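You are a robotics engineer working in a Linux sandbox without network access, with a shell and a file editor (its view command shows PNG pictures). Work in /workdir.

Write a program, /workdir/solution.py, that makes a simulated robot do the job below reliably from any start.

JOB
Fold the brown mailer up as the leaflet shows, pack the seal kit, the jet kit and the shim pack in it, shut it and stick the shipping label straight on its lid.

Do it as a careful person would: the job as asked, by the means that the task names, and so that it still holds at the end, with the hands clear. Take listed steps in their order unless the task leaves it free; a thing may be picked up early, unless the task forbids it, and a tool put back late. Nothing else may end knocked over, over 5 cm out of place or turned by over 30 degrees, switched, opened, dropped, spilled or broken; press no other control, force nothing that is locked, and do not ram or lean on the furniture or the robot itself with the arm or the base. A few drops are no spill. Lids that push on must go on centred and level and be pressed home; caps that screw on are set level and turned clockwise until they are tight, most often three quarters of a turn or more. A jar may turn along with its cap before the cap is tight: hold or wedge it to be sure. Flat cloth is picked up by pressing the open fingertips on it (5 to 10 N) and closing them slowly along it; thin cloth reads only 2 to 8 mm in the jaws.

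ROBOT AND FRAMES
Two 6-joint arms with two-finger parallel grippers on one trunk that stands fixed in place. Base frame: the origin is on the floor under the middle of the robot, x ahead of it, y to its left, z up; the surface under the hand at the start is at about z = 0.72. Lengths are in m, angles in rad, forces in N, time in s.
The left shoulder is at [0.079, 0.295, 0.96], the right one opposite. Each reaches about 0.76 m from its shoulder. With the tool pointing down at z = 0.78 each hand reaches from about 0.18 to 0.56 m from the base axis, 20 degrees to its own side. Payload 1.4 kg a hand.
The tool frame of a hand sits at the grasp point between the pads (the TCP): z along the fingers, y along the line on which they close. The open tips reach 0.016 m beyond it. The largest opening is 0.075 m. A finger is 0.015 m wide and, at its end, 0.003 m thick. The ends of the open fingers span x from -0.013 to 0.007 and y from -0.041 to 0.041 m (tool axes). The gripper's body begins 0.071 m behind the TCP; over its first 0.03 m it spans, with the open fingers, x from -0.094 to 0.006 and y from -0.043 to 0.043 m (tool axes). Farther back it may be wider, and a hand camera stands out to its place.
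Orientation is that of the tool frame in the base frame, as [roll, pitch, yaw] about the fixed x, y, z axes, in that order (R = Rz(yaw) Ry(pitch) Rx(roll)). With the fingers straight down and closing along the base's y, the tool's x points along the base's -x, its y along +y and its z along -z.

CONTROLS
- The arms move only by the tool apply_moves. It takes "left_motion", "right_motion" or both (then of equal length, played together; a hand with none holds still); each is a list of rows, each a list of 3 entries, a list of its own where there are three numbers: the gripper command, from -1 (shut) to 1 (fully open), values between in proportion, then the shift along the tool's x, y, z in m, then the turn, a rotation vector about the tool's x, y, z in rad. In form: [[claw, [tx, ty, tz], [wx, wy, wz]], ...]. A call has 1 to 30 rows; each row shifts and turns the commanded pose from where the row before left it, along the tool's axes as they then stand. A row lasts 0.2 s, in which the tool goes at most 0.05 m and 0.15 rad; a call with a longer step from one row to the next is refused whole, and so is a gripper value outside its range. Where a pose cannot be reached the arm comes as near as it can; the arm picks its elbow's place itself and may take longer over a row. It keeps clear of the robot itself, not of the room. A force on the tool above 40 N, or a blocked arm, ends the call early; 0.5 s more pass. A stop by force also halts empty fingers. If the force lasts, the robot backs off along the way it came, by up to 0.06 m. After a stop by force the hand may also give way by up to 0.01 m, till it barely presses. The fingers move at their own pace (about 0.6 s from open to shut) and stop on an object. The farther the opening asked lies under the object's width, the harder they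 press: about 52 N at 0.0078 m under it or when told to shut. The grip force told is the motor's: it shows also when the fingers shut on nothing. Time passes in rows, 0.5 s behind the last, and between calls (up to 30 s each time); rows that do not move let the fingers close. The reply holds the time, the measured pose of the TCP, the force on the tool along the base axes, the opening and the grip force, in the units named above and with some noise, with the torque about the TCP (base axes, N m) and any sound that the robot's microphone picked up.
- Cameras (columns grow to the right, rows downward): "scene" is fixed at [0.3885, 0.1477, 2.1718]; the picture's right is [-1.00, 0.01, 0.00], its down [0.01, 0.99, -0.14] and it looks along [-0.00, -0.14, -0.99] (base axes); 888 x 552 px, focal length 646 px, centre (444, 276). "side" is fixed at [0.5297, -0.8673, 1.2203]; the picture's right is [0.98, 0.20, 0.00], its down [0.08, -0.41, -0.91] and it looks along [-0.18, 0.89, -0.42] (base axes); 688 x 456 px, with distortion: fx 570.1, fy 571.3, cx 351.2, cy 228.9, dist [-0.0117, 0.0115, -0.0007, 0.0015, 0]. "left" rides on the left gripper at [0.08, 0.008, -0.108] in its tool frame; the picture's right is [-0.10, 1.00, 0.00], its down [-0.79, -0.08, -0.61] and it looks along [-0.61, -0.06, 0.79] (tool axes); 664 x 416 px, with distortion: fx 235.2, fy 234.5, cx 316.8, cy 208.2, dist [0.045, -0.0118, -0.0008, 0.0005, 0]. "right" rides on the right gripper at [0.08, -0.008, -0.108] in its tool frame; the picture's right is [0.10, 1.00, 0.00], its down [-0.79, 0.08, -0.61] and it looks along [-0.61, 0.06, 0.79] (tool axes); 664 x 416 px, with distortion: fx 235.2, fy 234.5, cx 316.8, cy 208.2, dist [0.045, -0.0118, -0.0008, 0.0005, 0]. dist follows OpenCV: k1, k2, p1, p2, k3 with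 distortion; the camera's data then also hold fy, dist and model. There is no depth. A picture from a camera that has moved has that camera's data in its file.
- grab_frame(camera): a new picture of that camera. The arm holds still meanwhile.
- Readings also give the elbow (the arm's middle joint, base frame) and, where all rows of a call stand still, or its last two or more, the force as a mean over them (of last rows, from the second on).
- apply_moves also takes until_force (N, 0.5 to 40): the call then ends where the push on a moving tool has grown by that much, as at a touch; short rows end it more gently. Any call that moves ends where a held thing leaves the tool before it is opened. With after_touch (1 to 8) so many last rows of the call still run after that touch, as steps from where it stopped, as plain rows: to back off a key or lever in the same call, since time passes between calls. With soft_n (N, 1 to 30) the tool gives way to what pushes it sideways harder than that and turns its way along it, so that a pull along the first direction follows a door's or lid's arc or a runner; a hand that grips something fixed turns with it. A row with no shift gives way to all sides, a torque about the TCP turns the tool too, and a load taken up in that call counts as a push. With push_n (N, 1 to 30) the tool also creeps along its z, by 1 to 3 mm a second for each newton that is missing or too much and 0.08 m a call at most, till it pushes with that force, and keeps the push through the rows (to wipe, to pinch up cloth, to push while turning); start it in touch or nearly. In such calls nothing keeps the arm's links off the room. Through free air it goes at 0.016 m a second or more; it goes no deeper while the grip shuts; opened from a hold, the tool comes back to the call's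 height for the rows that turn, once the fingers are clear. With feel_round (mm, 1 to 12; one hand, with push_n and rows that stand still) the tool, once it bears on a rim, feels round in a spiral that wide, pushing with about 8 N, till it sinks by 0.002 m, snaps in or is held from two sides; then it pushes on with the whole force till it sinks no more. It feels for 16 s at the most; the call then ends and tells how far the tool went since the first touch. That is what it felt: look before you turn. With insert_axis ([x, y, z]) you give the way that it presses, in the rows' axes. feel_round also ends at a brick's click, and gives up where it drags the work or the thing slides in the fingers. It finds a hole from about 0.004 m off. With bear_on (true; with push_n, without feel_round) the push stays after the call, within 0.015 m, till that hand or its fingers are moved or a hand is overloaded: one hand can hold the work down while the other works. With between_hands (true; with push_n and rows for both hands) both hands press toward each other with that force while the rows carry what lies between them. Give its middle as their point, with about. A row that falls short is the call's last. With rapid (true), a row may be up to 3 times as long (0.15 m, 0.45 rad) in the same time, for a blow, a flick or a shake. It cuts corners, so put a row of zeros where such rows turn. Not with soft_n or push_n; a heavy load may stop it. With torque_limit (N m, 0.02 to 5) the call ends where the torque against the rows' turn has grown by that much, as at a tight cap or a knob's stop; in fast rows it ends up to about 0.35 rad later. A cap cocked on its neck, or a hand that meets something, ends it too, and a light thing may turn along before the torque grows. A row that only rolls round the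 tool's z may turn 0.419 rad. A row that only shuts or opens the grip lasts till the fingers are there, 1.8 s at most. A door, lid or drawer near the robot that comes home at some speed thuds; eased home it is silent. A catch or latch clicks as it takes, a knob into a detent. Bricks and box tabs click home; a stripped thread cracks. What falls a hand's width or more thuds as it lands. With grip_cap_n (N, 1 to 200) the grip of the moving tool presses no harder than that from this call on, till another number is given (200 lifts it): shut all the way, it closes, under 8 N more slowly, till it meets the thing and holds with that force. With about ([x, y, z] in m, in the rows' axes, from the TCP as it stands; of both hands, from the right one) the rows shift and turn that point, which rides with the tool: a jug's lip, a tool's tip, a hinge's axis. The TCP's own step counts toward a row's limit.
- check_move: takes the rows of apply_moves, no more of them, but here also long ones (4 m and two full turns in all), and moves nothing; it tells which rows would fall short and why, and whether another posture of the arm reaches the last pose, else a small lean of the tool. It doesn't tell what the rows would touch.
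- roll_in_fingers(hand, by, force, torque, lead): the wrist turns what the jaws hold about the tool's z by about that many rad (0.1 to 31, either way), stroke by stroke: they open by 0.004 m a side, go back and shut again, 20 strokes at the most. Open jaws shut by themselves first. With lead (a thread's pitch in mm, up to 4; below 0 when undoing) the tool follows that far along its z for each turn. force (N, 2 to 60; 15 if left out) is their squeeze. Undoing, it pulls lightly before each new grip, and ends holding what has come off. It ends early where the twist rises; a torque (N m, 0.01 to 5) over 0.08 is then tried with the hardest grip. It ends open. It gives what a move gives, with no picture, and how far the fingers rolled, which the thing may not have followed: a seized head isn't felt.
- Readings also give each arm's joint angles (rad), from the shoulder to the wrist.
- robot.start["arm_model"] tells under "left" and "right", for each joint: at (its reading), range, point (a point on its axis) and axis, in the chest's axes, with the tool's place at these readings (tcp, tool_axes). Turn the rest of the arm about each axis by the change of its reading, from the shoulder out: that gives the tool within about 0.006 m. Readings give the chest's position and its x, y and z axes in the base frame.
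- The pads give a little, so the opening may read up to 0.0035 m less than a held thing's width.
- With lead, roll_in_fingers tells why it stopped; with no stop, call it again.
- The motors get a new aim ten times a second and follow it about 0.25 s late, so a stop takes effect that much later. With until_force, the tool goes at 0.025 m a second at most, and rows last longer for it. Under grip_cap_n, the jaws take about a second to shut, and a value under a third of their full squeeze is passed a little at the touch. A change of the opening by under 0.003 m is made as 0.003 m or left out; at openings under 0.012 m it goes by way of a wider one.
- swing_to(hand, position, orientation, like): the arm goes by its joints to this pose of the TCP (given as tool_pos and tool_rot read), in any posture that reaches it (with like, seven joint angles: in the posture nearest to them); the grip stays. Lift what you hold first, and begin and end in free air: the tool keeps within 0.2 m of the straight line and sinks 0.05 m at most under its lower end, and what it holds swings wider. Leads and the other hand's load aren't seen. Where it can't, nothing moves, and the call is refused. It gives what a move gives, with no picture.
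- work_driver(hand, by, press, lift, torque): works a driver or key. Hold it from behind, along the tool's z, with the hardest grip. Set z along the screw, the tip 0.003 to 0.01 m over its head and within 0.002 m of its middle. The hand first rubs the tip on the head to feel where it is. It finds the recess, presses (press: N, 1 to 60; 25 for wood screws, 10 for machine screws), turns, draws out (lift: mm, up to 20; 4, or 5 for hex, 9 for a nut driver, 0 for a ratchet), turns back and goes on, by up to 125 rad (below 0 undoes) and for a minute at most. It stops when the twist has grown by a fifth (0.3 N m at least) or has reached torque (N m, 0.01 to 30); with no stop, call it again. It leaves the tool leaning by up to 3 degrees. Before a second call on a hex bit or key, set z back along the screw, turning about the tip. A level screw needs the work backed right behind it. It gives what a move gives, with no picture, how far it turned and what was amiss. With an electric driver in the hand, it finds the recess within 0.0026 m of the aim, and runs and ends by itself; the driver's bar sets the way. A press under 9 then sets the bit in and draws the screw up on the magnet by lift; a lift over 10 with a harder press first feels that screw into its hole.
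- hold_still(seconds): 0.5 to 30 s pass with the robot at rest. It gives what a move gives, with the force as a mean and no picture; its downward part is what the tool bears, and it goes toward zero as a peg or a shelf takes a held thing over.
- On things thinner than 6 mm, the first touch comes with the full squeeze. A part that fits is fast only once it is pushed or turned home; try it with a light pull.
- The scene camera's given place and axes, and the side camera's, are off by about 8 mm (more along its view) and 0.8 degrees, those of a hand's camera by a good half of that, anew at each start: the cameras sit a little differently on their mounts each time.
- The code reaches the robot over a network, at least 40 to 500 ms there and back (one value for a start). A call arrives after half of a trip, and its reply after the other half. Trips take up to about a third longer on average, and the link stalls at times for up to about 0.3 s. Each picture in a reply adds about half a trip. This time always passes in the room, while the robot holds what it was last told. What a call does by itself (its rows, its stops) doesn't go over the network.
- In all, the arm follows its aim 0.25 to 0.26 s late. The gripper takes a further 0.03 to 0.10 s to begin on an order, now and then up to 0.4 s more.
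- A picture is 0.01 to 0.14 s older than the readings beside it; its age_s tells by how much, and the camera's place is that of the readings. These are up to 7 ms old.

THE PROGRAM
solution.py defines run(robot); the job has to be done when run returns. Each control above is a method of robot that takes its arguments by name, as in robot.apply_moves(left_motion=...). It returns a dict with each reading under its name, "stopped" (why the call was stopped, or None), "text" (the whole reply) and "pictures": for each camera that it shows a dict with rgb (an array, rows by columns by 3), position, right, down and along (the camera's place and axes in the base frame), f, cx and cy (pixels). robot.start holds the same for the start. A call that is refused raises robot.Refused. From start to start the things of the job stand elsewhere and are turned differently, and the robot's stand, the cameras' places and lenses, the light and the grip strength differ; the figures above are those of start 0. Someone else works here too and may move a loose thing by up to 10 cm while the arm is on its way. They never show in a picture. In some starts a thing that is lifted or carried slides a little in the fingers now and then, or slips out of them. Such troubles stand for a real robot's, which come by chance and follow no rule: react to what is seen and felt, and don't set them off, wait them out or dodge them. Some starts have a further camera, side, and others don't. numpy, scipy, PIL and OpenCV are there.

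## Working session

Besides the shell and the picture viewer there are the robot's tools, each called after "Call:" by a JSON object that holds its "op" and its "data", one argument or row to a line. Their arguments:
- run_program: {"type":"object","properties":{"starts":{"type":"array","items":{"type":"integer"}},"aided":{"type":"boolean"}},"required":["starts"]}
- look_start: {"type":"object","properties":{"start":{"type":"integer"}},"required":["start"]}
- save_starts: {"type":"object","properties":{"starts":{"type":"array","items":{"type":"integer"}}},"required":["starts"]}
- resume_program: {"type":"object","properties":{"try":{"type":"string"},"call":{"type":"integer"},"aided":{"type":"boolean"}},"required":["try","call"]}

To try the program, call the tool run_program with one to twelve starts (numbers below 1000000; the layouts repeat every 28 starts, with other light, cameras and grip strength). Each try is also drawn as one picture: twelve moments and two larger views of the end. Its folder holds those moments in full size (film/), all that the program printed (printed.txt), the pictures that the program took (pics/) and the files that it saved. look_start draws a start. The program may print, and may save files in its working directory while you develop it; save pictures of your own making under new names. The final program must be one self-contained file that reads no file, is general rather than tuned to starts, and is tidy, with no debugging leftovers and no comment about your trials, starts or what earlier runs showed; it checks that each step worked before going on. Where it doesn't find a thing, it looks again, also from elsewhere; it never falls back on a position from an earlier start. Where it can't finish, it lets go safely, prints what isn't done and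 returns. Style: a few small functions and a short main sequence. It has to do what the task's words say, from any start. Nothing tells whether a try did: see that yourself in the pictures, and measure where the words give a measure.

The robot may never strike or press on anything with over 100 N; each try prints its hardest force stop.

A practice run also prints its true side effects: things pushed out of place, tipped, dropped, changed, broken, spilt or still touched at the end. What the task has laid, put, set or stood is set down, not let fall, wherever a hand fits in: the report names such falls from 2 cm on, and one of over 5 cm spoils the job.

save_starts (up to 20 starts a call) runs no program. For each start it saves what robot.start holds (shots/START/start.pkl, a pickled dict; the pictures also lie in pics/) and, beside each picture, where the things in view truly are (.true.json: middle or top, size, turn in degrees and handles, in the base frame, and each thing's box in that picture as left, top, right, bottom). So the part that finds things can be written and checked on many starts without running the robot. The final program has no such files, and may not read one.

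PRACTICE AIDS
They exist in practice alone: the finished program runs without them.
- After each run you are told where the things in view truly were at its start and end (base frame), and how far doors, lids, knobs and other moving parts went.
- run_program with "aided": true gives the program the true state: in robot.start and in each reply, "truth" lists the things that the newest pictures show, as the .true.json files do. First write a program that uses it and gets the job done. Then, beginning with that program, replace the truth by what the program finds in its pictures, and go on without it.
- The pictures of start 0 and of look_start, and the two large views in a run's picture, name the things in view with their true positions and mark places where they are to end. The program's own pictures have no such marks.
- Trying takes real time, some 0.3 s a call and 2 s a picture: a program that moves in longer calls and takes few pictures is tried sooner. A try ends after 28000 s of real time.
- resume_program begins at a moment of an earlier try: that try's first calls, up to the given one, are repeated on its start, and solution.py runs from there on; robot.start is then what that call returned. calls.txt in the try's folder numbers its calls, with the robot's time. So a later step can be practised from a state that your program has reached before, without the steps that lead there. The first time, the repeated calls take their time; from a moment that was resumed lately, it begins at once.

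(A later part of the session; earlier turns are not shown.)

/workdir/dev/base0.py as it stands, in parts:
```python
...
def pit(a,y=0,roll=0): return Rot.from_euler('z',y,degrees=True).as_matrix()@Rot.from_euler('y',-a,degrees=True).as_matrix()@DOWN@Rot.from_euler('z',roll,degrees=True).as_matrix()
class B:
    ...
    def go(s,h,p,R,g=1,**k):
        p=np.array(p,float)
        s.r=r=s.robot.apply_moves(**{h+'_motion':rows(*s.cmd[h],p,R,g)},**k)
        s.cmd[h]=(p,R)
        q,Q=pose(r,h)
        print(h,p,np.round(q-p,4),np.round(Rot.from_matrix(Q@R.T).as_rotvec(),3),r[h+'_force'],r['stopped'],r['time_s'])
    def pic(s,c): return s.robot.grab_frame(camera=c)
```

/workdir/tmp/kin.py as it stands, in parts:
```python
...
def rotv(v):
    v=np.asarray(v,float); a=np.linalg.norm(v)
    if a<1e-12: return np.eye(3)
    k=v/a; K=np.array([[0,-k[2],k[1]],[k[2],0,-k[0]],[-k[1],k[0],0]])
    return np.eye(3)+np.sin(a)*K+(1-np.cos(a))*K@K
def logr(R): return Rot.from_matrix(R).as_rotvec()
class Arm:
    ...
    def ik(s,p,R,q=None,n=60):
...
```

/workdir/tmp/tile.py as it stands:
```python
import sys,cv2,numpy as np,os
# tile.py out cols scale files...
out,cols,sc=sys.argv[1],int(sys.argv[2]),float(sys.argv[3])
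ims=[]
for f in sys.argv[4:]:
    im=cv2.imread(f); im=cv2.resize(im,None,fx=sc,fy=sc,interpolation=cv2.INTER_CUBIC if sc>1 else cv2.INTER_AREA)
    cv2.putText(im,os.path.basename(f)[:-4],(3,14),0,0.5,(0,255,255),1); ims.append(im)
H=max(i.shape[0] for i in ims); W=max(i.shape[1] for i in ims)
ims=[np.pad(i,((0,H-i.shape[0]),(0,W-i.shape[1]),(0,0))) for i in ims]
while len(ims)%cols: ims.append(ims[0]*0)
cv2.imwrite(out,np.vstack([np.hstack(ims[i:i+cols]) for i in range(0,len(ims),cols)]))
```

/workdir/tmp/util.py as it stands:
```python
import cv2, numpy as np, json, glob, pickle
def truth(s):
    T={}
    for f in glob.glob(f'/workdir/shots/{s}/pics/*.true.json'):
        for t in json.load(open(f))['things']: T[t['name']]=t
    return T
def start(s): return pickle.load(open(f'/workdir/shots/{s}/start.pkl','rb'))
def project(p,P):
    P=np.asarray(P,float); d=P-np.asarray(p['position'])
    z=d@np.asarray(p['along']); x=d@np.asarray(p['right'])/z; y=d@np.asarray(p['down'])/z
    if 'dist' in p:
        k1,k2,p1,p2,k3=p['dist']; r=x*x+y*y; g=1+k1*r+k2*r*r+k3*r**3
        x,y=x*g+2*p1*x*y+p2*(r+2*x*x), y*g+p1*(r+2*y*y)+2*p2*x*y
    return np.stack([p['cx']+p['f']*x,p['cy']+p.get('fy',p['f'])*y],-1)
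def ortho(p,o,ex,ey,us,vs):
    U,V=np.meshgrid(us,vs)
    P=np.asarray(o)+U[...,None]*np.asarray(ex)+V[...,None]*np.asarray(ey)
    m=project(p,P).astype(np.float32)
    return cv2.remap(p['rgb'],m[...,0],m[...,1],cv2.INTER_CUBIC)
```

View /workdir/tmp/a.png

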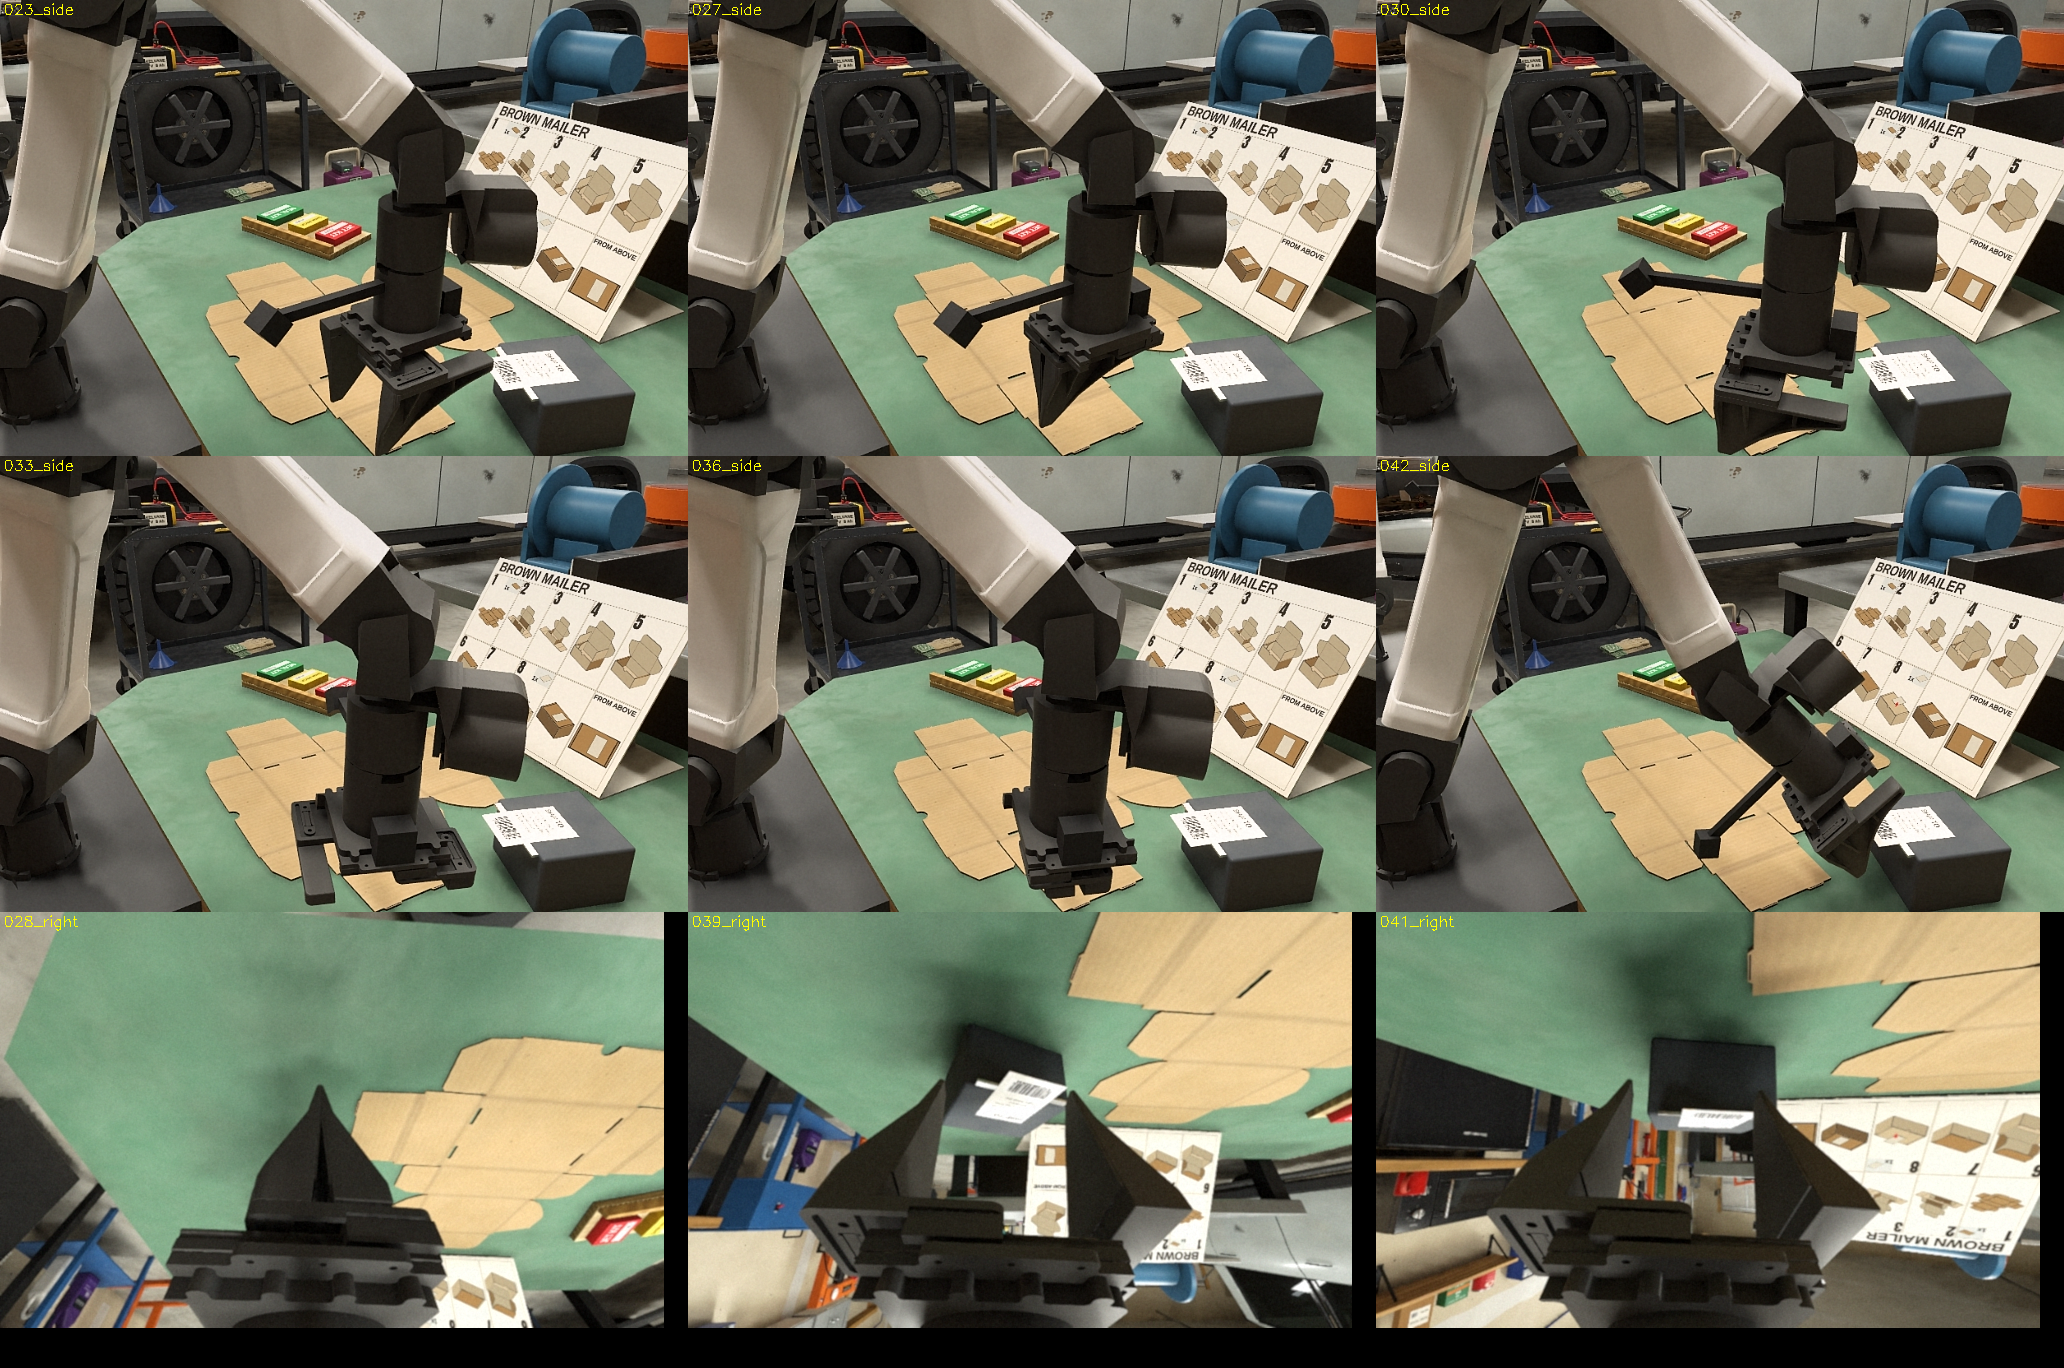

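```bash
cd /workdir
cat dev/base0.py tmp/kin.py > solution.py; cat >> solution.py <<'E'
def run(robot):
    b=B(robot); go=b.go
    data=[]
    rng=np.random.default_rng(1)
    def rec(h):
        x=b.pic(h); r={k:v for k,v in b.r.items() if k not in('text','pictures')}; data.append((h,r,x['pictures'][h],b.cmd[h]))
    for h,sg in(('right',-1),('left',1)):
        arm=Arm(robot.start,h); n=0; q=arm.at
        while n<16:
            p=np.array([rng.uniform(.26,.5),sg*rng.uniform(-.1,.25),rng.uniform(.80,.86)])
            az=np.degrees(np.arctan2(p[1]-.3*sg,p[0]-.06))
            R=pit(rng.uniform(0,30),az+rng.uniform(-30,30),rng.uniform(-70,70))
            if arm.ik(p,R)[1]>1e-3: continue
            p0,R0=b.cmd[h]; w=logr(R0.T@R)
            if any(arm.ik(p0+(p-p0)*t,R0@rotv(w*t))[1]>1e-3 for t in(.25,.5,.75)): continue
            go(h,p,R,1 if n%4 else -1); rec(h); n+=1
        go(h,[.35,sg*.15,.85],pit(10,-sg*20),-1)
        go(h,[.35,sg*.15,.76],pit(10,-sg*20),-1)
        for z in list(np.arange(.75,.70,-.004))+list(np.arange(.706,.76,.008)):
            go(h,[.35,sg*.15,z],pit(10,-sg*20),-1); data.append((h,{k:v for k,v in b.r.items() if k not in('text','pictures')},None,b.cmd[h]))
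            if b.r['stopped']: break
        go(h,[.35,sg*.15,.9],pit(10,-sg*20),-1)
        go(h,[.3,sg*.45,.93],pit(0),1)
    data.append(('scene',None,b.pic('scene')['pictures']['scene'],None))
    pickle.dump(data,open('data.pkl','wb'))
E
```

```text
(no output)
```

Call:
{"op": "run_program", "data": {
  "starts": [24]
}}

```text
start 24: the program ran to its end; ended at 127 s after 113 calls; force stops 0; side effects: none; picture: runs/005_start24/film.png
truly, at the start (base frame, m): brown mailer middle [0.377, -0.019, 0.721], turned -99.0 degrees; seal kit middle [0.435, 0.419, 0.74], turned -98.0 degrees; brown mailer inside top [0.381, -0.02, 0.723], turned -99.0 degrees; jet kit middle [0.593, 0.397, 0.74], turned -98.0 degrees; shim pack middle [0.514, 0.408, 0.74], turned -98.0 degrees; shipping label middle [0.529, -0.328, 0.795], turned -68.0 degrees; label feeder middle [0.564, -0.314, 0.757], turned -68.0 degrees; brown mailer right inner wall middle [0.344, -0.233, 0.721], turned to 0.0 degrees (shut 90.0, open 0.0); brown mailer right wall top middle [0.35, -0.195, 0.721], turned to 0.0 degrees (shut 90.0, open 0.0); brown mailer right outer wall middle [0.356, -0.157, 0.721], turned to 0.0 degrees (shut 90.0, open 0.0); brown mailer right back ear middle [0.452, -0.16, 0.721], turned to 0.0 degrees (shut 90.0, open 0.0); brown mailer right lid wing middle [0.55, -0.166, 0.721], turned to 0.0 degrees (shut 90.0, open 0.0); brown mailer right front ear middle [0.263, -0.131, 0.721], turned to -0.0 degrees (shut 90.0, open 0.0); parts order board middle [0.512, 0.398, 0.734], turned 172.0 degrees; brown mailer left inner wall middle [0.41, 0.194, 0.721], turned to 0.0 degrees (shut 90.0, open 0.0)
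truly, at the end (base frame, m): brown mailer middle [0.377, -0.019, 0.722], turned -99.0 degrees; seal kit middle [0.435, 0.419, 0.74], turned -98.0 degrees; brown mailer inside top [0.381, -0.02, 0.723], turned -99.0 degrees; jet kit middle [0.593, 0.397, 0.74], turned -98.0 degrees; shim pack middle [0.514, 0.408, 0.74], turned -98.0 degrees; shipping label middle [0.529, -0.328, 0.795], turned -68.0 degrees; parts order board middle [0.512, 0.398, 0.734], turned 172.0 degrees; brown mailer right inner wall middle [0.344, -0.233, 0.722], turned to -0.0 degrees (shut 90.0, open 0.0); brown mailer right wall top middle [0.35, -0.195, 0.722], turned to 0.2 degrees (shut 90.0, open 0.0); brown mailer left inner wall middle [0.41, 0.194, 0.722], turned to -0.0 degrees (shut 90.0, open 0.0); label feeder middle [0.564, -0.314, 0.757], turned -68.0 degrees; brown mailer right outer wall middle [0.356, -0.157, 0.722], turned to -0.0 degrees (shut 90.0, open 0.0); brown mailer left wall top middle [0.405, 0.156, 0.722], turned to 0.8 degrees (shut 90.0, open 0.0); brown mailer right front ear middle [0.263, -0.131, 0.722], turned to 0.0 degrees (shut 90.0, open 0.0); brown mailer right back ear middle [0.452, -0.16, 0.722], turned to 0.0 degrees (shut 90.0, open 0.0); brown mailer left front ear middle [0.302, 0.121, 0.722], turned to 0.0 degrees (shut 90.0, open 0.0)
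truly, parts that move: brown mailer right inner wall turns from 90 (shut) to 0 (open) degrees: 0 at the start, 0 to 0 on the way, -0 at the end; brown mailer right wall top turns from 90 (shut) to 0 (open) degrees: 0 at the start, 0 to 0.2 on the way, 0.2 at the end; brown mailer right outer wall turns from 90 (shut) to 0 (open) degrees: 0 at the start, 0 to 0 on the way, -0 at the end; brown mailer right back ear turns from 90 (shut) to 0 (open) degrees: 0 at the start, 0 to 0 on the way, 0 at the end; brown mailer right lid wing turns from 90 (shut) to 0 (open) degrees: 0 at the start, 0 to 0 on the way, 0 at the end; brown mailer right front ear turns from 90 (shut) to 0 (open) degrees: -0 at the start, -0 to -0 on the way, 0 at the end; brown mailer left inner wall turns from 90 (shut) to 0 (open) degrees: 0 at the start, 0 to 0 on the way, -0 at the end; brown mailer back wall turns from 90 (shut) to 0 (open) degrees: -0 at the start, -0.1 to -0 on the way, -0 at the end
-0.008] [-3.1, 5.2, -0.3] None 99.4
left [0.4667 0.1563 0.8361] [-0.0001  0.0003 -0.    ] [ 0.    -0.003 -0.008] [-0.3, 0.1, -0.2] None 102.7
left [0.35 0.15 0.85] [ 0.0008  0.0009 -0.001 ] [0.003 0.008 0.005] [4.4, -1.6, -1.2] None 105.1
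left [0.35 0.15 0.76] [0.0005 0.001  0.0017] [-0.002  0.     0.006] [-0.2, -0.8, 3.1] None 106.4
left [0.35 0.15 0.75] [-0.0004  0.0003  0.0013] [-0.     0.004  0.005] [2.5, -1.4, 0.1] None 107.2
left [0.35  0.15  0.746] [0.0004 0.0019 0.0009] [-0.     0.004  0.007] [-0.8, 0.3, 2.2] None 108.1
left [0.35  0.15  0.742] [-0.0002  0.0005  0.002 ] [-0.001  0.002  0.003] [0.5, 0.2, 1.6] None 108.9
left [0.35  0.15  0.738] [0.0003 0.0005 0.0019] [-0.001  0.002  0.005] [-1.7, 1.6, 2.2] None 109.8
left [0.35  0.15  0.734] [0.0002 0.0002 0.0056] [-0.001  0.002  0.003] [-0.2, 1.1, 4.1] None 110.6
left [0.35 0.15 0.73] [0.0002 0.0001 0.0093] [-0.001  0.002  0.003] [-2.5, 1.0, 7.2] None 111.5
left [0.35  0.15  0.726] [0.0001 0.0002 0.0129] [-0.001  0.002  0.003] [-3.0, 1.8, 11.3] None 112.3
left [0.35  0.15  0.722] [0.0001 0.0002 0.0165] [-0.001  0.002  0.003] [-3.8, 2.6, 14.5] None 113.2
left [0.35  0.15  0.718] [0.0001 0.0001 0.0202] [-0.001  0.002  0.003] [-3.5, 2.2, 16.9] None 114.0
left [0.35  0.15  0.714] [0.0001 0.0001 0.024 ] [-0.     0.004  0.003] [-5.3, 2.9, 20.6] None 114.9
left [0.35 0.15 0.71] [0.0001 0.     0.0278] [0.003 0.006 0.004] [-6.4, 3.3, 23.8] None 115.7
left [0.35  0.15  0.706] [ 0.0003 -0.0003  0.0316] [0.005 0.015 0.003] [-5.2, 3.3, 25.5] None 116.5
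left [0.35  0.15  0.702] [0.0005 0.0001 0.0353] [0.008 0.017 0.004] [-5.3, 3.3, 28.7] None 117.4
left [0.35  0.15  0.706] [0.0005 0.0002 0.0316] [0.008 0.017 0.004] [-3.2, 2.3, 25.5] None 118.4
left [0.35  0.15  0.714] [ 0.0003 -0.0003  0.0241] [0.008 0.017 0.004] [-0.7, 0.6, 20.3] None 119.2
left [0.35  0.15  0.722] [0.0008 0.0001 0.017 ] [0.008 0.017 0.004] [2.1, -0.4, 11.1] None 120.1
left [0.35 0.15 0.73] [0.0008 0.     0.0094] [0.007 0.016 0.002] [2.1, -0.5, 7.5] None 121.0
left [0.35  0.15  0.738] [0.0008 0.0003 0.0021] [0.002 0.006 0.003] [2.4, -1.5, 1.4] None 121.8
left [0.35  0.15  0.746] [ 0.0006 -0.0002 -0.0017] [0.    0.006 0.003] [1.0, -0.9, -0.7] None 122.7
left [0.35  0.15  0.754] [-0.0006  0.0005 -0.0017] [0.002 0.008 0.001] [2.0, -0.1, -1.6] None 123.5
left [0.35 0.15 0.9 ] [-0.0008  0.0012 -0.0018] [0.003 0.01  0.   ] [0.0, 0.2, -1.5] None 125.0
left [0.3  0.45 0.93] [ 0.0009 -0.0003  0.0011] [ 0.002 -0.005 -0.001] [-4.9, -2.8, -1.1] None 127.2
```

```bash
cd /workdir; ls runs/* | tail
```

```text
solution.py

runs/005_start24:
calls.txt
data.pkl
film
film.png
pics
printed.txt
solution.py
```

```bash
cd /workdir; cat > tmp/pnp.py <<'E'
import sys; sys.path.insert(0,'/workdir/tmp')
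from util import *; from kin import *
from scipy.optimize import least_squares
from scipy.ndimage import map_coordinates
np.set_printoptions(linewidth=200,suppress=True,precision=4)
half=[(0.0105,-.1325),(.100,-.1325),(.100,-.130),(.134,-.130),(.158,-.116),(.158,-.067),(.1555,-.0645),(.1555,-.0625),(.1743,-.0625),(.1743,-.0595),(.2505,-.056),(.2505,-.0455),(.2535,-.043),(.2535,-.022),(.2505,-.0195)]
half=half+[(u,-v) for u,v in half[::-1] if v>-.1301 and not(u==.1)]+[(.100,.130),(.0925,.1345),(.110,.1405),(.125,.150),(.141,.167),(.154,.187),(.154,.223),(.0925,.2435),(.0915,.2511),(.0873,.2511),(.0873,.298),(.085,.307),(.079,.3135),(.069,.316)]
OUT=np.array(half+[(-u,v) for u,v in half[::-1]])
def samples(poly,step=.004):
    P=[];N=[];I=[]
    for i,(a,b) in enumerate(zip(poly[:-1],poly[1:])):
        L=np.linalg.norm(b-a)
        if L<.008: continue
        t=(b-a)/L
        for s in np.arange(.003,L-.002,step): P.append(a+t*s);N.append([t[1],-t[0]]);I.append(i)
    return np.array(P),np.array(N),np.array(I)
SP,SN,SI=samples(OUT)
def feat(rgb):
    f=rgb.astype(np.float32); return f[...,0]-f[...,1], f
def cam(p,x):
    q=dict(p); R=rotv(x[3:]); q['position']=np.array(p['position'])+x[:3]
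    for k in('right','down','along'): q[k]=R@np.array(p[k])
    return q
def edges(p,P,N,reach):
    a=project(p,P); b=project(p,P+N*.001); T=project(p,P+np.cross(N,[0,0,1])*.001)-a
    n=np.stack([T[:,1],-T[:,0]],1); n/=np.linalg.norm(n,axis=1)[:,None]; n*=np.sign(((b-a)*n).sum(1))[:,None]
    s=np.arange(-reach-4,reach+4.01,.5); X=a[:,None]+n[:,None]*s[None,:,None]
    rgb=p['rgb'].astype(np.float32)
    c=np.stack([map_coordinates(rgb[...,k],[X[...,1]-.5,X[...,0]-.5],order=1,cval=0) for k in range(3)],-1)
    rg=np.log((c[...,0]+4)/(c[...,1]+4))
    k=6; W=len(s)
    ins=np.stack([rg[:,i-k-2:i-2].mean(1) for i in range(8,W-8)],1); out=np.stack([rg[:,i+3:i+k+3].mean(1) for i in range(8,W-8)],1)
    g=np.stack([rg[:,i-2:i].mean(1)-rg[:,i+1:i+3].mean(1) for i in range(8,W-8)],1)
    sc=np.where((ins>.08)&(out<-.15),g,0); j=sc.argmax(1); r=np.arange(len(j)); ok=sc[r,j]>.08
    ok&=((P-p['position'])@p['along']>.03)
    # subpixel: integral of normalised profile
    d=np.zeros(len(j))
    for i in np.where(ok)[0]:
        w=rg[i,j[i]+4:j[i]+13]; t=np.clip((w-out[i,j[i]])/(ins[i,j[i]]-out[i,j[i]]),0,1); d[i]=s[j[i]+4]+(t.sum()-.5)*.5
    return a+n*d[:,None],n,ok
def pnp(p,o,yaw,x=None,reaches=(30,20,12,6,4,3)):
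    Rm=rotv([0,0,yaw]); N=np.c_[SN,0*SN[:,0]]@Rm.T; P0=np.c_[SP,0*SP[:,0]]@Rm.T+[o[0],o[1],0]
    x=np.zeros(6) if x is None else x
    for reach in reaches:
        q=cam(p,x); P=P0.copy(); P[:,2]=np.where(((q['position']-P)*N).sum(1)>0,.7205,.7228)
        e,n,ok=edges(q,P,N,reach)
        f=lambda x: np.r_[((project(cam(p,x),P[ok])-e[ok])*n[ok]).sum(1),x[:3]/.03,x[3:]/.15]
        s=least_squares(f,x,loss='cauchy',f_scale=max(.5,reach/6)); x=s.x
    res=f(x)[:-6]; cov=np.linalg.inv(s.jac.T@s.jac)
    return x,res,ok,np.sqrt(np.diag(cov)),P,e,n
def draw(p,o,yaw,sc=2):
    im=cv2.resize(p['rgb'][...,::-1].copy(),None,fx=sc,fy=sc,interpolation=cv2.INTER_CUBIC)
    P=np.c_[SP,0*SP[:,0]]@rotv([0,0,yaw]).T+[o[0],o[1],.7228]; P=P[(P-p['position'])@p['along']>.03]
    for a in project(p,P):
        if abs(a).max()<3000: cv2.circle(im,(int(a[0]*sc),int(a[1]*sc)),1,(0,0,255),-1)
    return im
if __name__=='__main__':
    D=pickle.load(open('runs/005_start24/data.pkl','rb')); o=(.377,-.019); yaw=np.radians(-99); ims=[]; out=[]
    for h,r,p,c in D:
        if p is None: continue
        x,res,ok,sd,P,e,n=pnp(p,o,yaw)
        print(h,ok.sum(),round(np.median(abs(res)),2),np.round(x[:3]*1000,1),np.round(np.degrees(x[3:]),2),np.round(sd[:3]*1000,1), r and np.round(r[h+'_joint angles'],2))
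        out.append((h,r,p,x,sd,res,ok)); ims.append(draw(cam(p,x),o,yaw,1))
    pickle.dump(out,open('tmp/pnp.pkl','wb'))
    cv2.imwrite('tmp/a.png',np.vstack([np.hstack(ims[i:i+3]) for i in (0,6,18)]))
E
python3 tmp/pnp.py
```

```text
right 188 0.27 [-0.1  8.   2.2] [-0.85  1.83 -3.73] [0.8 0.7 0.6] [0.26 0.21 0.   2.36 0.08 1.68 0.03]
right 223 0.3 [0.8 3.8 2. ] [-3.62  1.58 -2.98] [0.5 0.6 0.3] [ 0.58  1.13  0.    0.68  1.31  1.57 -0.16]
right 275 0.22 [1.1 7.3 2.3] [-2.18  1.16 -3.15] [0.3 0.3 0.4] [0.45 0.29 0.   2.17 0.47 1.66 0.16]
right 259 0.2 [ 9.7  4.  -3.5] [-3.01  0.17 -3.4 ] [0.3 0.6 0.3] [0.79 0.5  0.   1.74 0.75 1.57 1.08]
right 172 0.23 [ 8.6  2.6 -3.4] [-1.93  1.29 -2.9 ] [0.9 1.1 0.5] [0.24 0.69 0.   1.48 0.82 1.61 1.41]
right 202 0.31 [ 7.8  4.4 -0.1] [-2.82  1.57 -3.51] [0.5 1.1 0.5] [0.74 0.67 0.   1.55 0.53 1.49 0.83]
right 207 0.17 [ 4.8  6.5 -0.2] [-3.16  0.14 -3.05] [0.6 0.6 0.6] [0.71 0.37 0.   2.02 0.72 1.56 0.63]
right 229 0.32 [4.4 6.1 1.2] [-2.75  1.3  -3.26] [0.7 1.1 0.4] [0.68 0.69 0.   1.4  0.78 1.56 0.56]
right 242 0.28 [ 7.9  4.5 -0.3] [-1.2   1.4  -3.38] [0.4 0.6 0.7] [ 0.38 -0.13  0.    2.57  0.31  1.67  0.96]
right 161 0.33 [-1.3 -5.1  5. ] [-3.99  1.2  -3.51] [2.2 1.5 2.2] [ 0.96  0.52  0.    1.71  0.49  1.4  -0.45]
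right 128 0.2 [-3.  -7.1  1.9] [-3.86  0.45 -3.61] [2.9 1.1 1.5] [ 1.01  0.66  0.    1.52  0.6   1.45 -0.83]
right 274 0.21 [0.9 5.4 0.7] [-1.63  1.03 -3.34] [0.3 0.8 0.6] [0.68 0.04 0.   2.38 0.26 1.78 0.34]
right 195 0.27 [ 4.8  5.5 -4.3] [-3.28  1.96 -2.87] [0.5 1.2 0.3] [0.48 1.12 0.   0.68 1.31 1.57 0.77]
right 246 0.26 [-7.1  5.7  4.9] [-2.72  1.6  -3.23] [0.5 0.4 0.5] [ 0.3   0.61  0.    1.59  0.82  1.55 -0.91]
right 273 0.25 [-2.9  0.4  2.6] [-2.62  1.32 -3.57] [0.4 0.3 0.5] [ 0.68  0.1   0.    2.41  0.26  1.52 -0.3 ]
right 244 0.31 [-3.1  4.4  4.7] [-2.87  1.74 -3.05] [0.6 0.5 0.4] [ 0.48  0.7   0.    1.4   0.86  1.57 -0.72]
left 196 0.27 [ 2.8 -4.4  1.5] [1.   0.54 5.05] [0.7 1.6 0.5] [0.76 1.04 0.   0.88 1.   1.6  0.26]
left 160 0.24 [ 5.3 -5.7  2.7] [0.44 0.4  5.22] [0.8 0.6 1.1] [0.27 0.43 0.   1.85 0.68 1.57 0.24]
left 161 0.14 [-6.7 -0.8  0.7] [ 1.26 -0.22  5.38] [0.7 1.4 0.8] [ 1.    0.62  0.    1.65  0.7   1.54 -0.35]
left 240 0.26 [-6.8 -5.4 -0.1] [-1.21  0.5   4.7 ] [0.4 0.6 0.5] [ 0.39  0.55  0.    1.7   0.51  1.65 -0.84]
left 175 0.26 [ 7.  -2.6  3.4] [0.83 1.2  5.38] [0.4 0.7 0.4] [0.46 0.68 0.   1.62 0.6  1.48 0.52]
left 188 0.25 [ 7.9 -0.5  4.5] [-0.53  1.19  4.79] [0.5 0.6 1. ] [0.27 0.27 0.   2.26 0.22 1.53 0.78]
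left 206 0.28 [-5.6  1.4 -0.1] [-0.32  2.12  4.68] [0.9 0.5 0.8] [ 0.56  0.74  0.    1.49  0.49  1.41 -0.91]
left 192 0.23 [-7.7  7.5 -0.4] [0.1  1.6  4.75] [1.4 1.5 2.6] [ 0.93  0.27  0.    2.31  0.12  1.56 -1.16]
left 269 0.23 [-9.6 -1.3  0.7] [0.17 0.15 4.77] [0.4 0.4 0.4] [ 0.52  0.48  0.    1.84  0.65  1.56 -1.09]
left 157 0.19 [ 7.6 -3.7  2.4] [0.2  0.18 4.82] [0.9 0.8 1.3] [0.16 0.07 0.   2.3  0.58 1.59 0.38]
left 191 0.34 [ 9.2 -0.5  3.2] [0.42 0.44 5.34] [0.5 0.8 0.9] [0.6  0.45 0.   2.02 0.44 1.67 0.95]
left 221 0.3 [-2.2 -5.1  5.9] [0.53 2.12 4.9 ] [0.9 1.2 1.4] [ 0.48  0.65  0.    1.68  0.41  1.31 -0.06]
left 183 0.33 [ 2.9 -5.1  2. ] [0.05 0.89 4.77] [1.2 1.9 1.1] [0.64 1.11 0.   0.64 1.09 1.67 0.01]
left 256 0.27 [ 0.5 -5.3  2.8] [0.3  0.43 5.05] [0.3 0.3 0.5] [ 0.44  0.36  0.    2.15  0.4   1.55 -0.08]
left 230 0.34 [-2.1 -1.2  1. ] [ 0.78 -0.12  4.97] [0.6 1.3 0.6] [0.97 0.57 0.   1.67 0.72 1.63 0.06]
left 155 0.29 [11.   0.2  3. ] [0.2  0.99 4.77] [1.3 1.5 0.8] [0.28 0.68 0.   1.48 0.84 1.61 0.83]
scene 412 0.21 [ 2.6 -1.2 -7.1] [-0.01  0.32 -0.74] [4.9 8.  2.5] None
```

View /workdir/tmp/a.png

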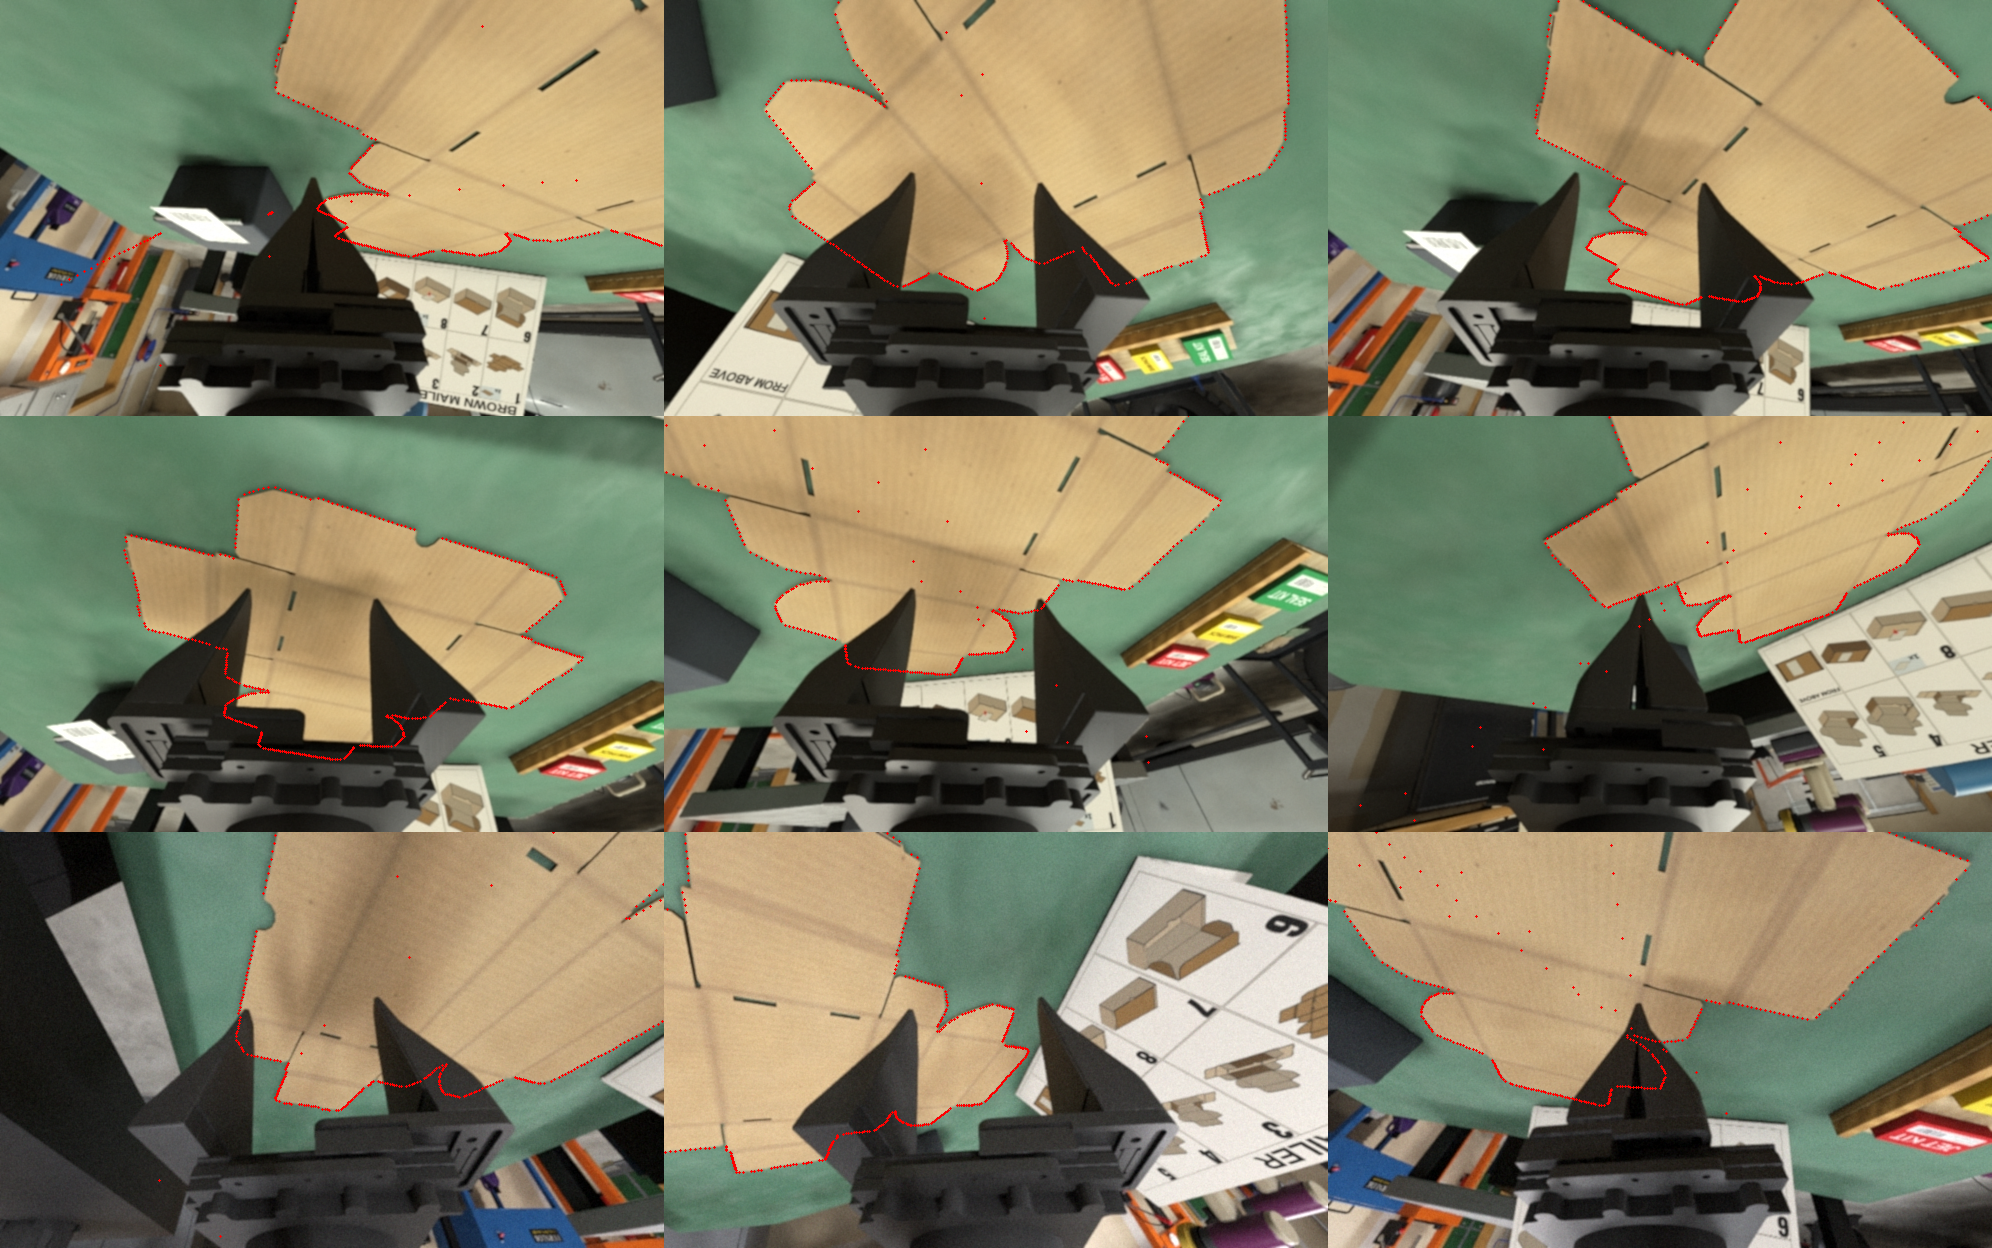

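```bash
cd /workdir; cat > tmp/cal.py <<'E'
import sys; sys.path.insert(0,'/workdir/tmp')
from pnp import *
out=pickle.load(open('tmp/pnp.pkl','rb')); st=start(24)
def pose(r,h): return np.array(r[h+'_tool_pos']), Rot.from_euler('xyz',r[h+'_tool_rot']).as_matrix()
for h in('right','left'):
    arm=Arm(st,h); D=[d for d in out if d[0]==h]
    print(h,'fk vs reading',np.array([arm.fk(np.array(d[1][h+'_joint angles'])[[0,1,3,4,5,6]])[0]-pose(d[1],h)[0] for d in D]).std(0))
    # rotation error in the tool frame, and displacement of the TCP
    for d in D:
        p,R=pose(d[1],h); x=d[3]; c=d[2]['position']; dt=x[:3]+(rotv(x[3:])-np.eye(3))@(p-c)
        print(np.round(np.degrees(R.T@x[3:]),2),np.round(R.T@dt*1000,1),np.round(dt*1000,1))
    for name,use in(('tool',[0,1,0,0]),('off',[1,0,0,0]),('off+tool',[1,1,0,0]),('off+tool+sag',[1,1,1,0]),('off+tool+sag+sin',[1,1,1,1])):
        def f(y):
            res=[]
            for d in D:
                q=np.array(d[1][h+'_joint angles'])[[0,1,3,4,5,6]]; p,R,P,A=arm.fk(q,True); c=d[2]['position']
                # gravity torque proxies
                m=[(P[2],1.5),(P[3],1.0),(P[5]+R[:,2]*.04,.9)]; first=[2,3,6]
                tau=np.array([sum(mm*9.8*np.cross(pp-P[j],[0,0,-1])@A[j] for (pp,mm),k in zip(m,first) if j<k) for j in range(6)])
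                dq=y[:6]*use[0]+use[2]*y[12:18]*tau+use[3]*y[18:24]*(q-q0)
                w=A.T@dq+use[1]*R@y[9:12]; v=np.cross(A,c-P).T@dq+use[1]*R@y[6:9]
                x=d[3]; e=np.r_[v,w]-x
                tip=e[:3]+np.cross(e[3:],p+R[:,2]*.06-c)
                res.append(np.r_[tip*1000,np.degrees(e[3:])*3])
            return np.r_[np.ravel(res),y*3]
        q0=np.mean([np.array(d[1][h+'_joint angles'])[[0,1,3,4,5,6]] for d in D],0)
        s=least_squares(f,np.zeros(24)); r=f(s.x)[:-24].reshape(-1,6)
        print(name,np.round(r[:,:3].std(0),2),np.round(r[:,3:].std(0)/3,2),'off',np.round(np.degrees(s.x[:6]),2),'tool',np.round(s.x[6:9]*1000,1),np.round(np.degrees(s.x[9:12]),2),np.round(np.degrees(s.x[12:18]),2),np.round(s.x[18:],3))
E
python3 tmp/cal.py
```

```text
right fk vs reading [0.0003 0.0002 0.0002]
[2.15 2.25 2.88] [ 1.6 -0.3  1.3] [-0.7 -0.6 -1.9]
[1.67 3.62 2.93] [ 3.5 -4.8  3.1] [ 0.8 -5.9 -3.1]
[2.43 1.87 2.58] [-0.2 -1.5  0.7] [ 0.8 -1.4 -0.6]
[ 3.14 -1.15  3.07] [-10.1  -4.1   3.4] [ 8.8 -6.5 -3.3]
[ 2.1  -1.66  2.58] [-4.   0.8  2.4] [ 2.6 -3.3 -2.1]
[3.64 0.22 3.07] [-6.8 -6.8  3.7] [ 7.3 -5.9 -4.3]
[3.2  0.32 3.  ] [-4.9 -4.1  1.1] [ 5.2 -3.7 -1.1]
[3.25 1.17 2.81] [-3.1 -4.4  2.5] [ 4.1 -3.6 -2.4]
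[ 2.71 -0.35  2.71] [-4.2 -1.2  3.2] [ 3.9 -3.3 -2. ]
[0.9  4.23 3.3 ] [10.4 -5.7 -1.1] [  4.4 -10.6  -3.4]
[-0.38  4.24  3.16] [12.7  0.8  0.9] [  3.1 -11.3  -5.1]
[2.72 1.53 2.28] [ 0.2 -3.4  2.7] [ 2.1 -3.  -2.4]
[3.75 0.91 2.82] [-1.4 -4.3  6. ] [ 0.3 -4.5 -6. ]
[-0.26  3.37  2.99] [ 2.8  4.7 -0.8] [-5.5 -1.   0.2]
[1.54 3.14 3.02] [ 6.  -4.5  1.3] [ 1.1 -6.9 -3. ]
[-0.18  3.65  2.68] [3.  0.7 0.1] [-1.7 -2.5 -0.6]
tool [5.65 4.28 1.84] [0.83 1.52 0.33] off [0. 0. 0. 0. 0. 0.] tool [-2.7  5.3 -0.5] [2.02 1.71 2.87] [0. 0. 0. 0. 0. 0.] [0. 0. 0. 0. 0. 0.]
off [1.98 3.34 1.52] [0.42 0.36 0.14] off [-0.07  1.74 -2.31  2.92  2.21  2.9 ] tool [0. 0. 0.] [0. 0. 0.] [0. 0. 0. 0. 0. 0.] [0. 0. 0. 0. 0. 0.]
off+tool [1.31 3.01 1.6 ] [0.34 0.35 0.14] off [-0.14  1.67 -1.58  2.04  2.41 30.89] tool [ -6.3 -59.2  -3. ] [ -0.19   0.52 -28.14] [0. 0. 0. 0. 0. 0.] [0. 0. 0. 0. 0. 0.]
off+tool+sag [1.13 2.47 1.28] [0.22 0.5  0.19] off [-0.05  0.94 -1.81  2.65  2.47 27.82] tool [ -6.  -52.8   1.5] [ -0.19   0.26 -24.99] [ 0.    0.03 -0.01  1.15  8.42  0.  ] [0. 0. 0. 0. 0. 0.]
off+tool+sag+sin [1.19 1.35 0.94] [0.22 0.3  0.35] off [-0.04  2.58 -2.88  2.36  2.55  9.15] tool [ -4.  -12.1   1.9] [-0.27  0.37 -6.31] [-0.   -0.18  0.25  2.03  5.61 -0.  ] [-0.026  0.038  0.012  0.021  0.022  0.002]
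left fk vs reading [0.0003 0.0003 0.0003]
[-1.73  0.8  -4.81] [-3.5  7.3  0.8] [ 6.6  4.8 -0.2]
[-1.34  0.16 -5.08] [-5.8  4.  -1.2] [5.6 3.9 2. ]
[-1.35  1.35 -5.19] [2.8 2.9 0.9] [ 2.3  3.2 -1.2]
[-0.11  0.68 -4.83] [-1.9 -1.  -1.2] [-0.7 -2.1  1.1]
[-1.73  0.11 -5.3 ] [-7.2  7.2 -1.5] [6.7 7.8 1.1]
[-1.36 -0.17 -4.77] [-8.   4.1 -1.4] [4.4 7.7 2.1]
[ 0.28  1.04 -5.03] [ 2.9  1.1 -0.5] [ 0.9  3.  -0.4]
[ 0.57  1.21 -4.84] [ 4.2 -4.  -2.4] [-1.7  6.  -0.1]
[-0.24  0.84 -4.69] [-0.7 -2.4 -0.8] [-2.5 -0.5  0.5]
[-1.09 -0.1  -4.7 ] [-7.4  3.3 -1. ] [6.3 4.8 2.2]
[-1.68 -0.43 -5.09] [-9.9  6.3 -1.4] [6.5 9.5 2.6]
[-1.4   0.93 -5.1 ] [-1.6  3.2 -2.3] [2.7 2.6 2. ]
[-0.98  1.19 -4.6 ] [-3.7  5.8  1.2] [6.4 2.6 0.5]
[-1.19  0.49 -4.92] [-2.9  4.7 -1.2] [4.6 2.8 1.8]
[-1.51  0.76 -4.74] [1.3 7.  0. ] [4.8 5.3 0.1]
[-1.29  0.32 -4.69] [-9.4  3.1 -0.7] [6.2 7.6 1.6]
tool [3.75 2.81 1.67] [0.34 0.6  0.26] off [0. 0. 0. 0. 0. 0.] tool [-4.  -5.4 -1.6] [-1.01  0.57 -4.9 ] [0. 0. 0. 0. 0. 0.] [0. 0. 0. 0. 0. 0.]
off [2.64 4.42 1.01] [0.36 0.34 0.23] off [-0.66  0.54 -1.15  1.19  1.02  4.21] tool [0. 0. 0.] [0. 0. 0.] [0. 0. 0. 0. 0. 0.] [0. 0. 0. 0. 0. 0.]
off+tool [0.98 2.2  0.93] [0.28 0.31 0.21] off [-0.6   0.62 -0.08  0.42  0.76 31.17] tool [-9.9 59.2 -3.5] [-0.28 -0.2  26.85] [0. 0. 0. 0. 0. 0.] [0. 0. 0. 0. 0. 0.]
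off+tool+sag [0.97 2.15 0.95] [0.26 0.21 0.21] off [-0.65 -1.55  1.94  0.98  0.71 28.69] tool [-9.7 53.6  2.2] [-0.33 -0.16 24.42] [ 0.    0.13 -0.45  0.92  1.34  0.  ] [0. 0. 0. 0. 0. 0.]
off+tool+sag+sin [1.31 1.48 0.92] [0.27 0.23 0.19] off [-0.61 -3.23  3.92  0.96  0.71 17.8 ] tool [-9.  30.1  1.8] [-0.29 -0.21 13.5 ] [-0.    0.32 -0.84  0.48  9.84  0.  ] [-0.013 -0.036 -0.014 -0.011  0.085  0.003]
```

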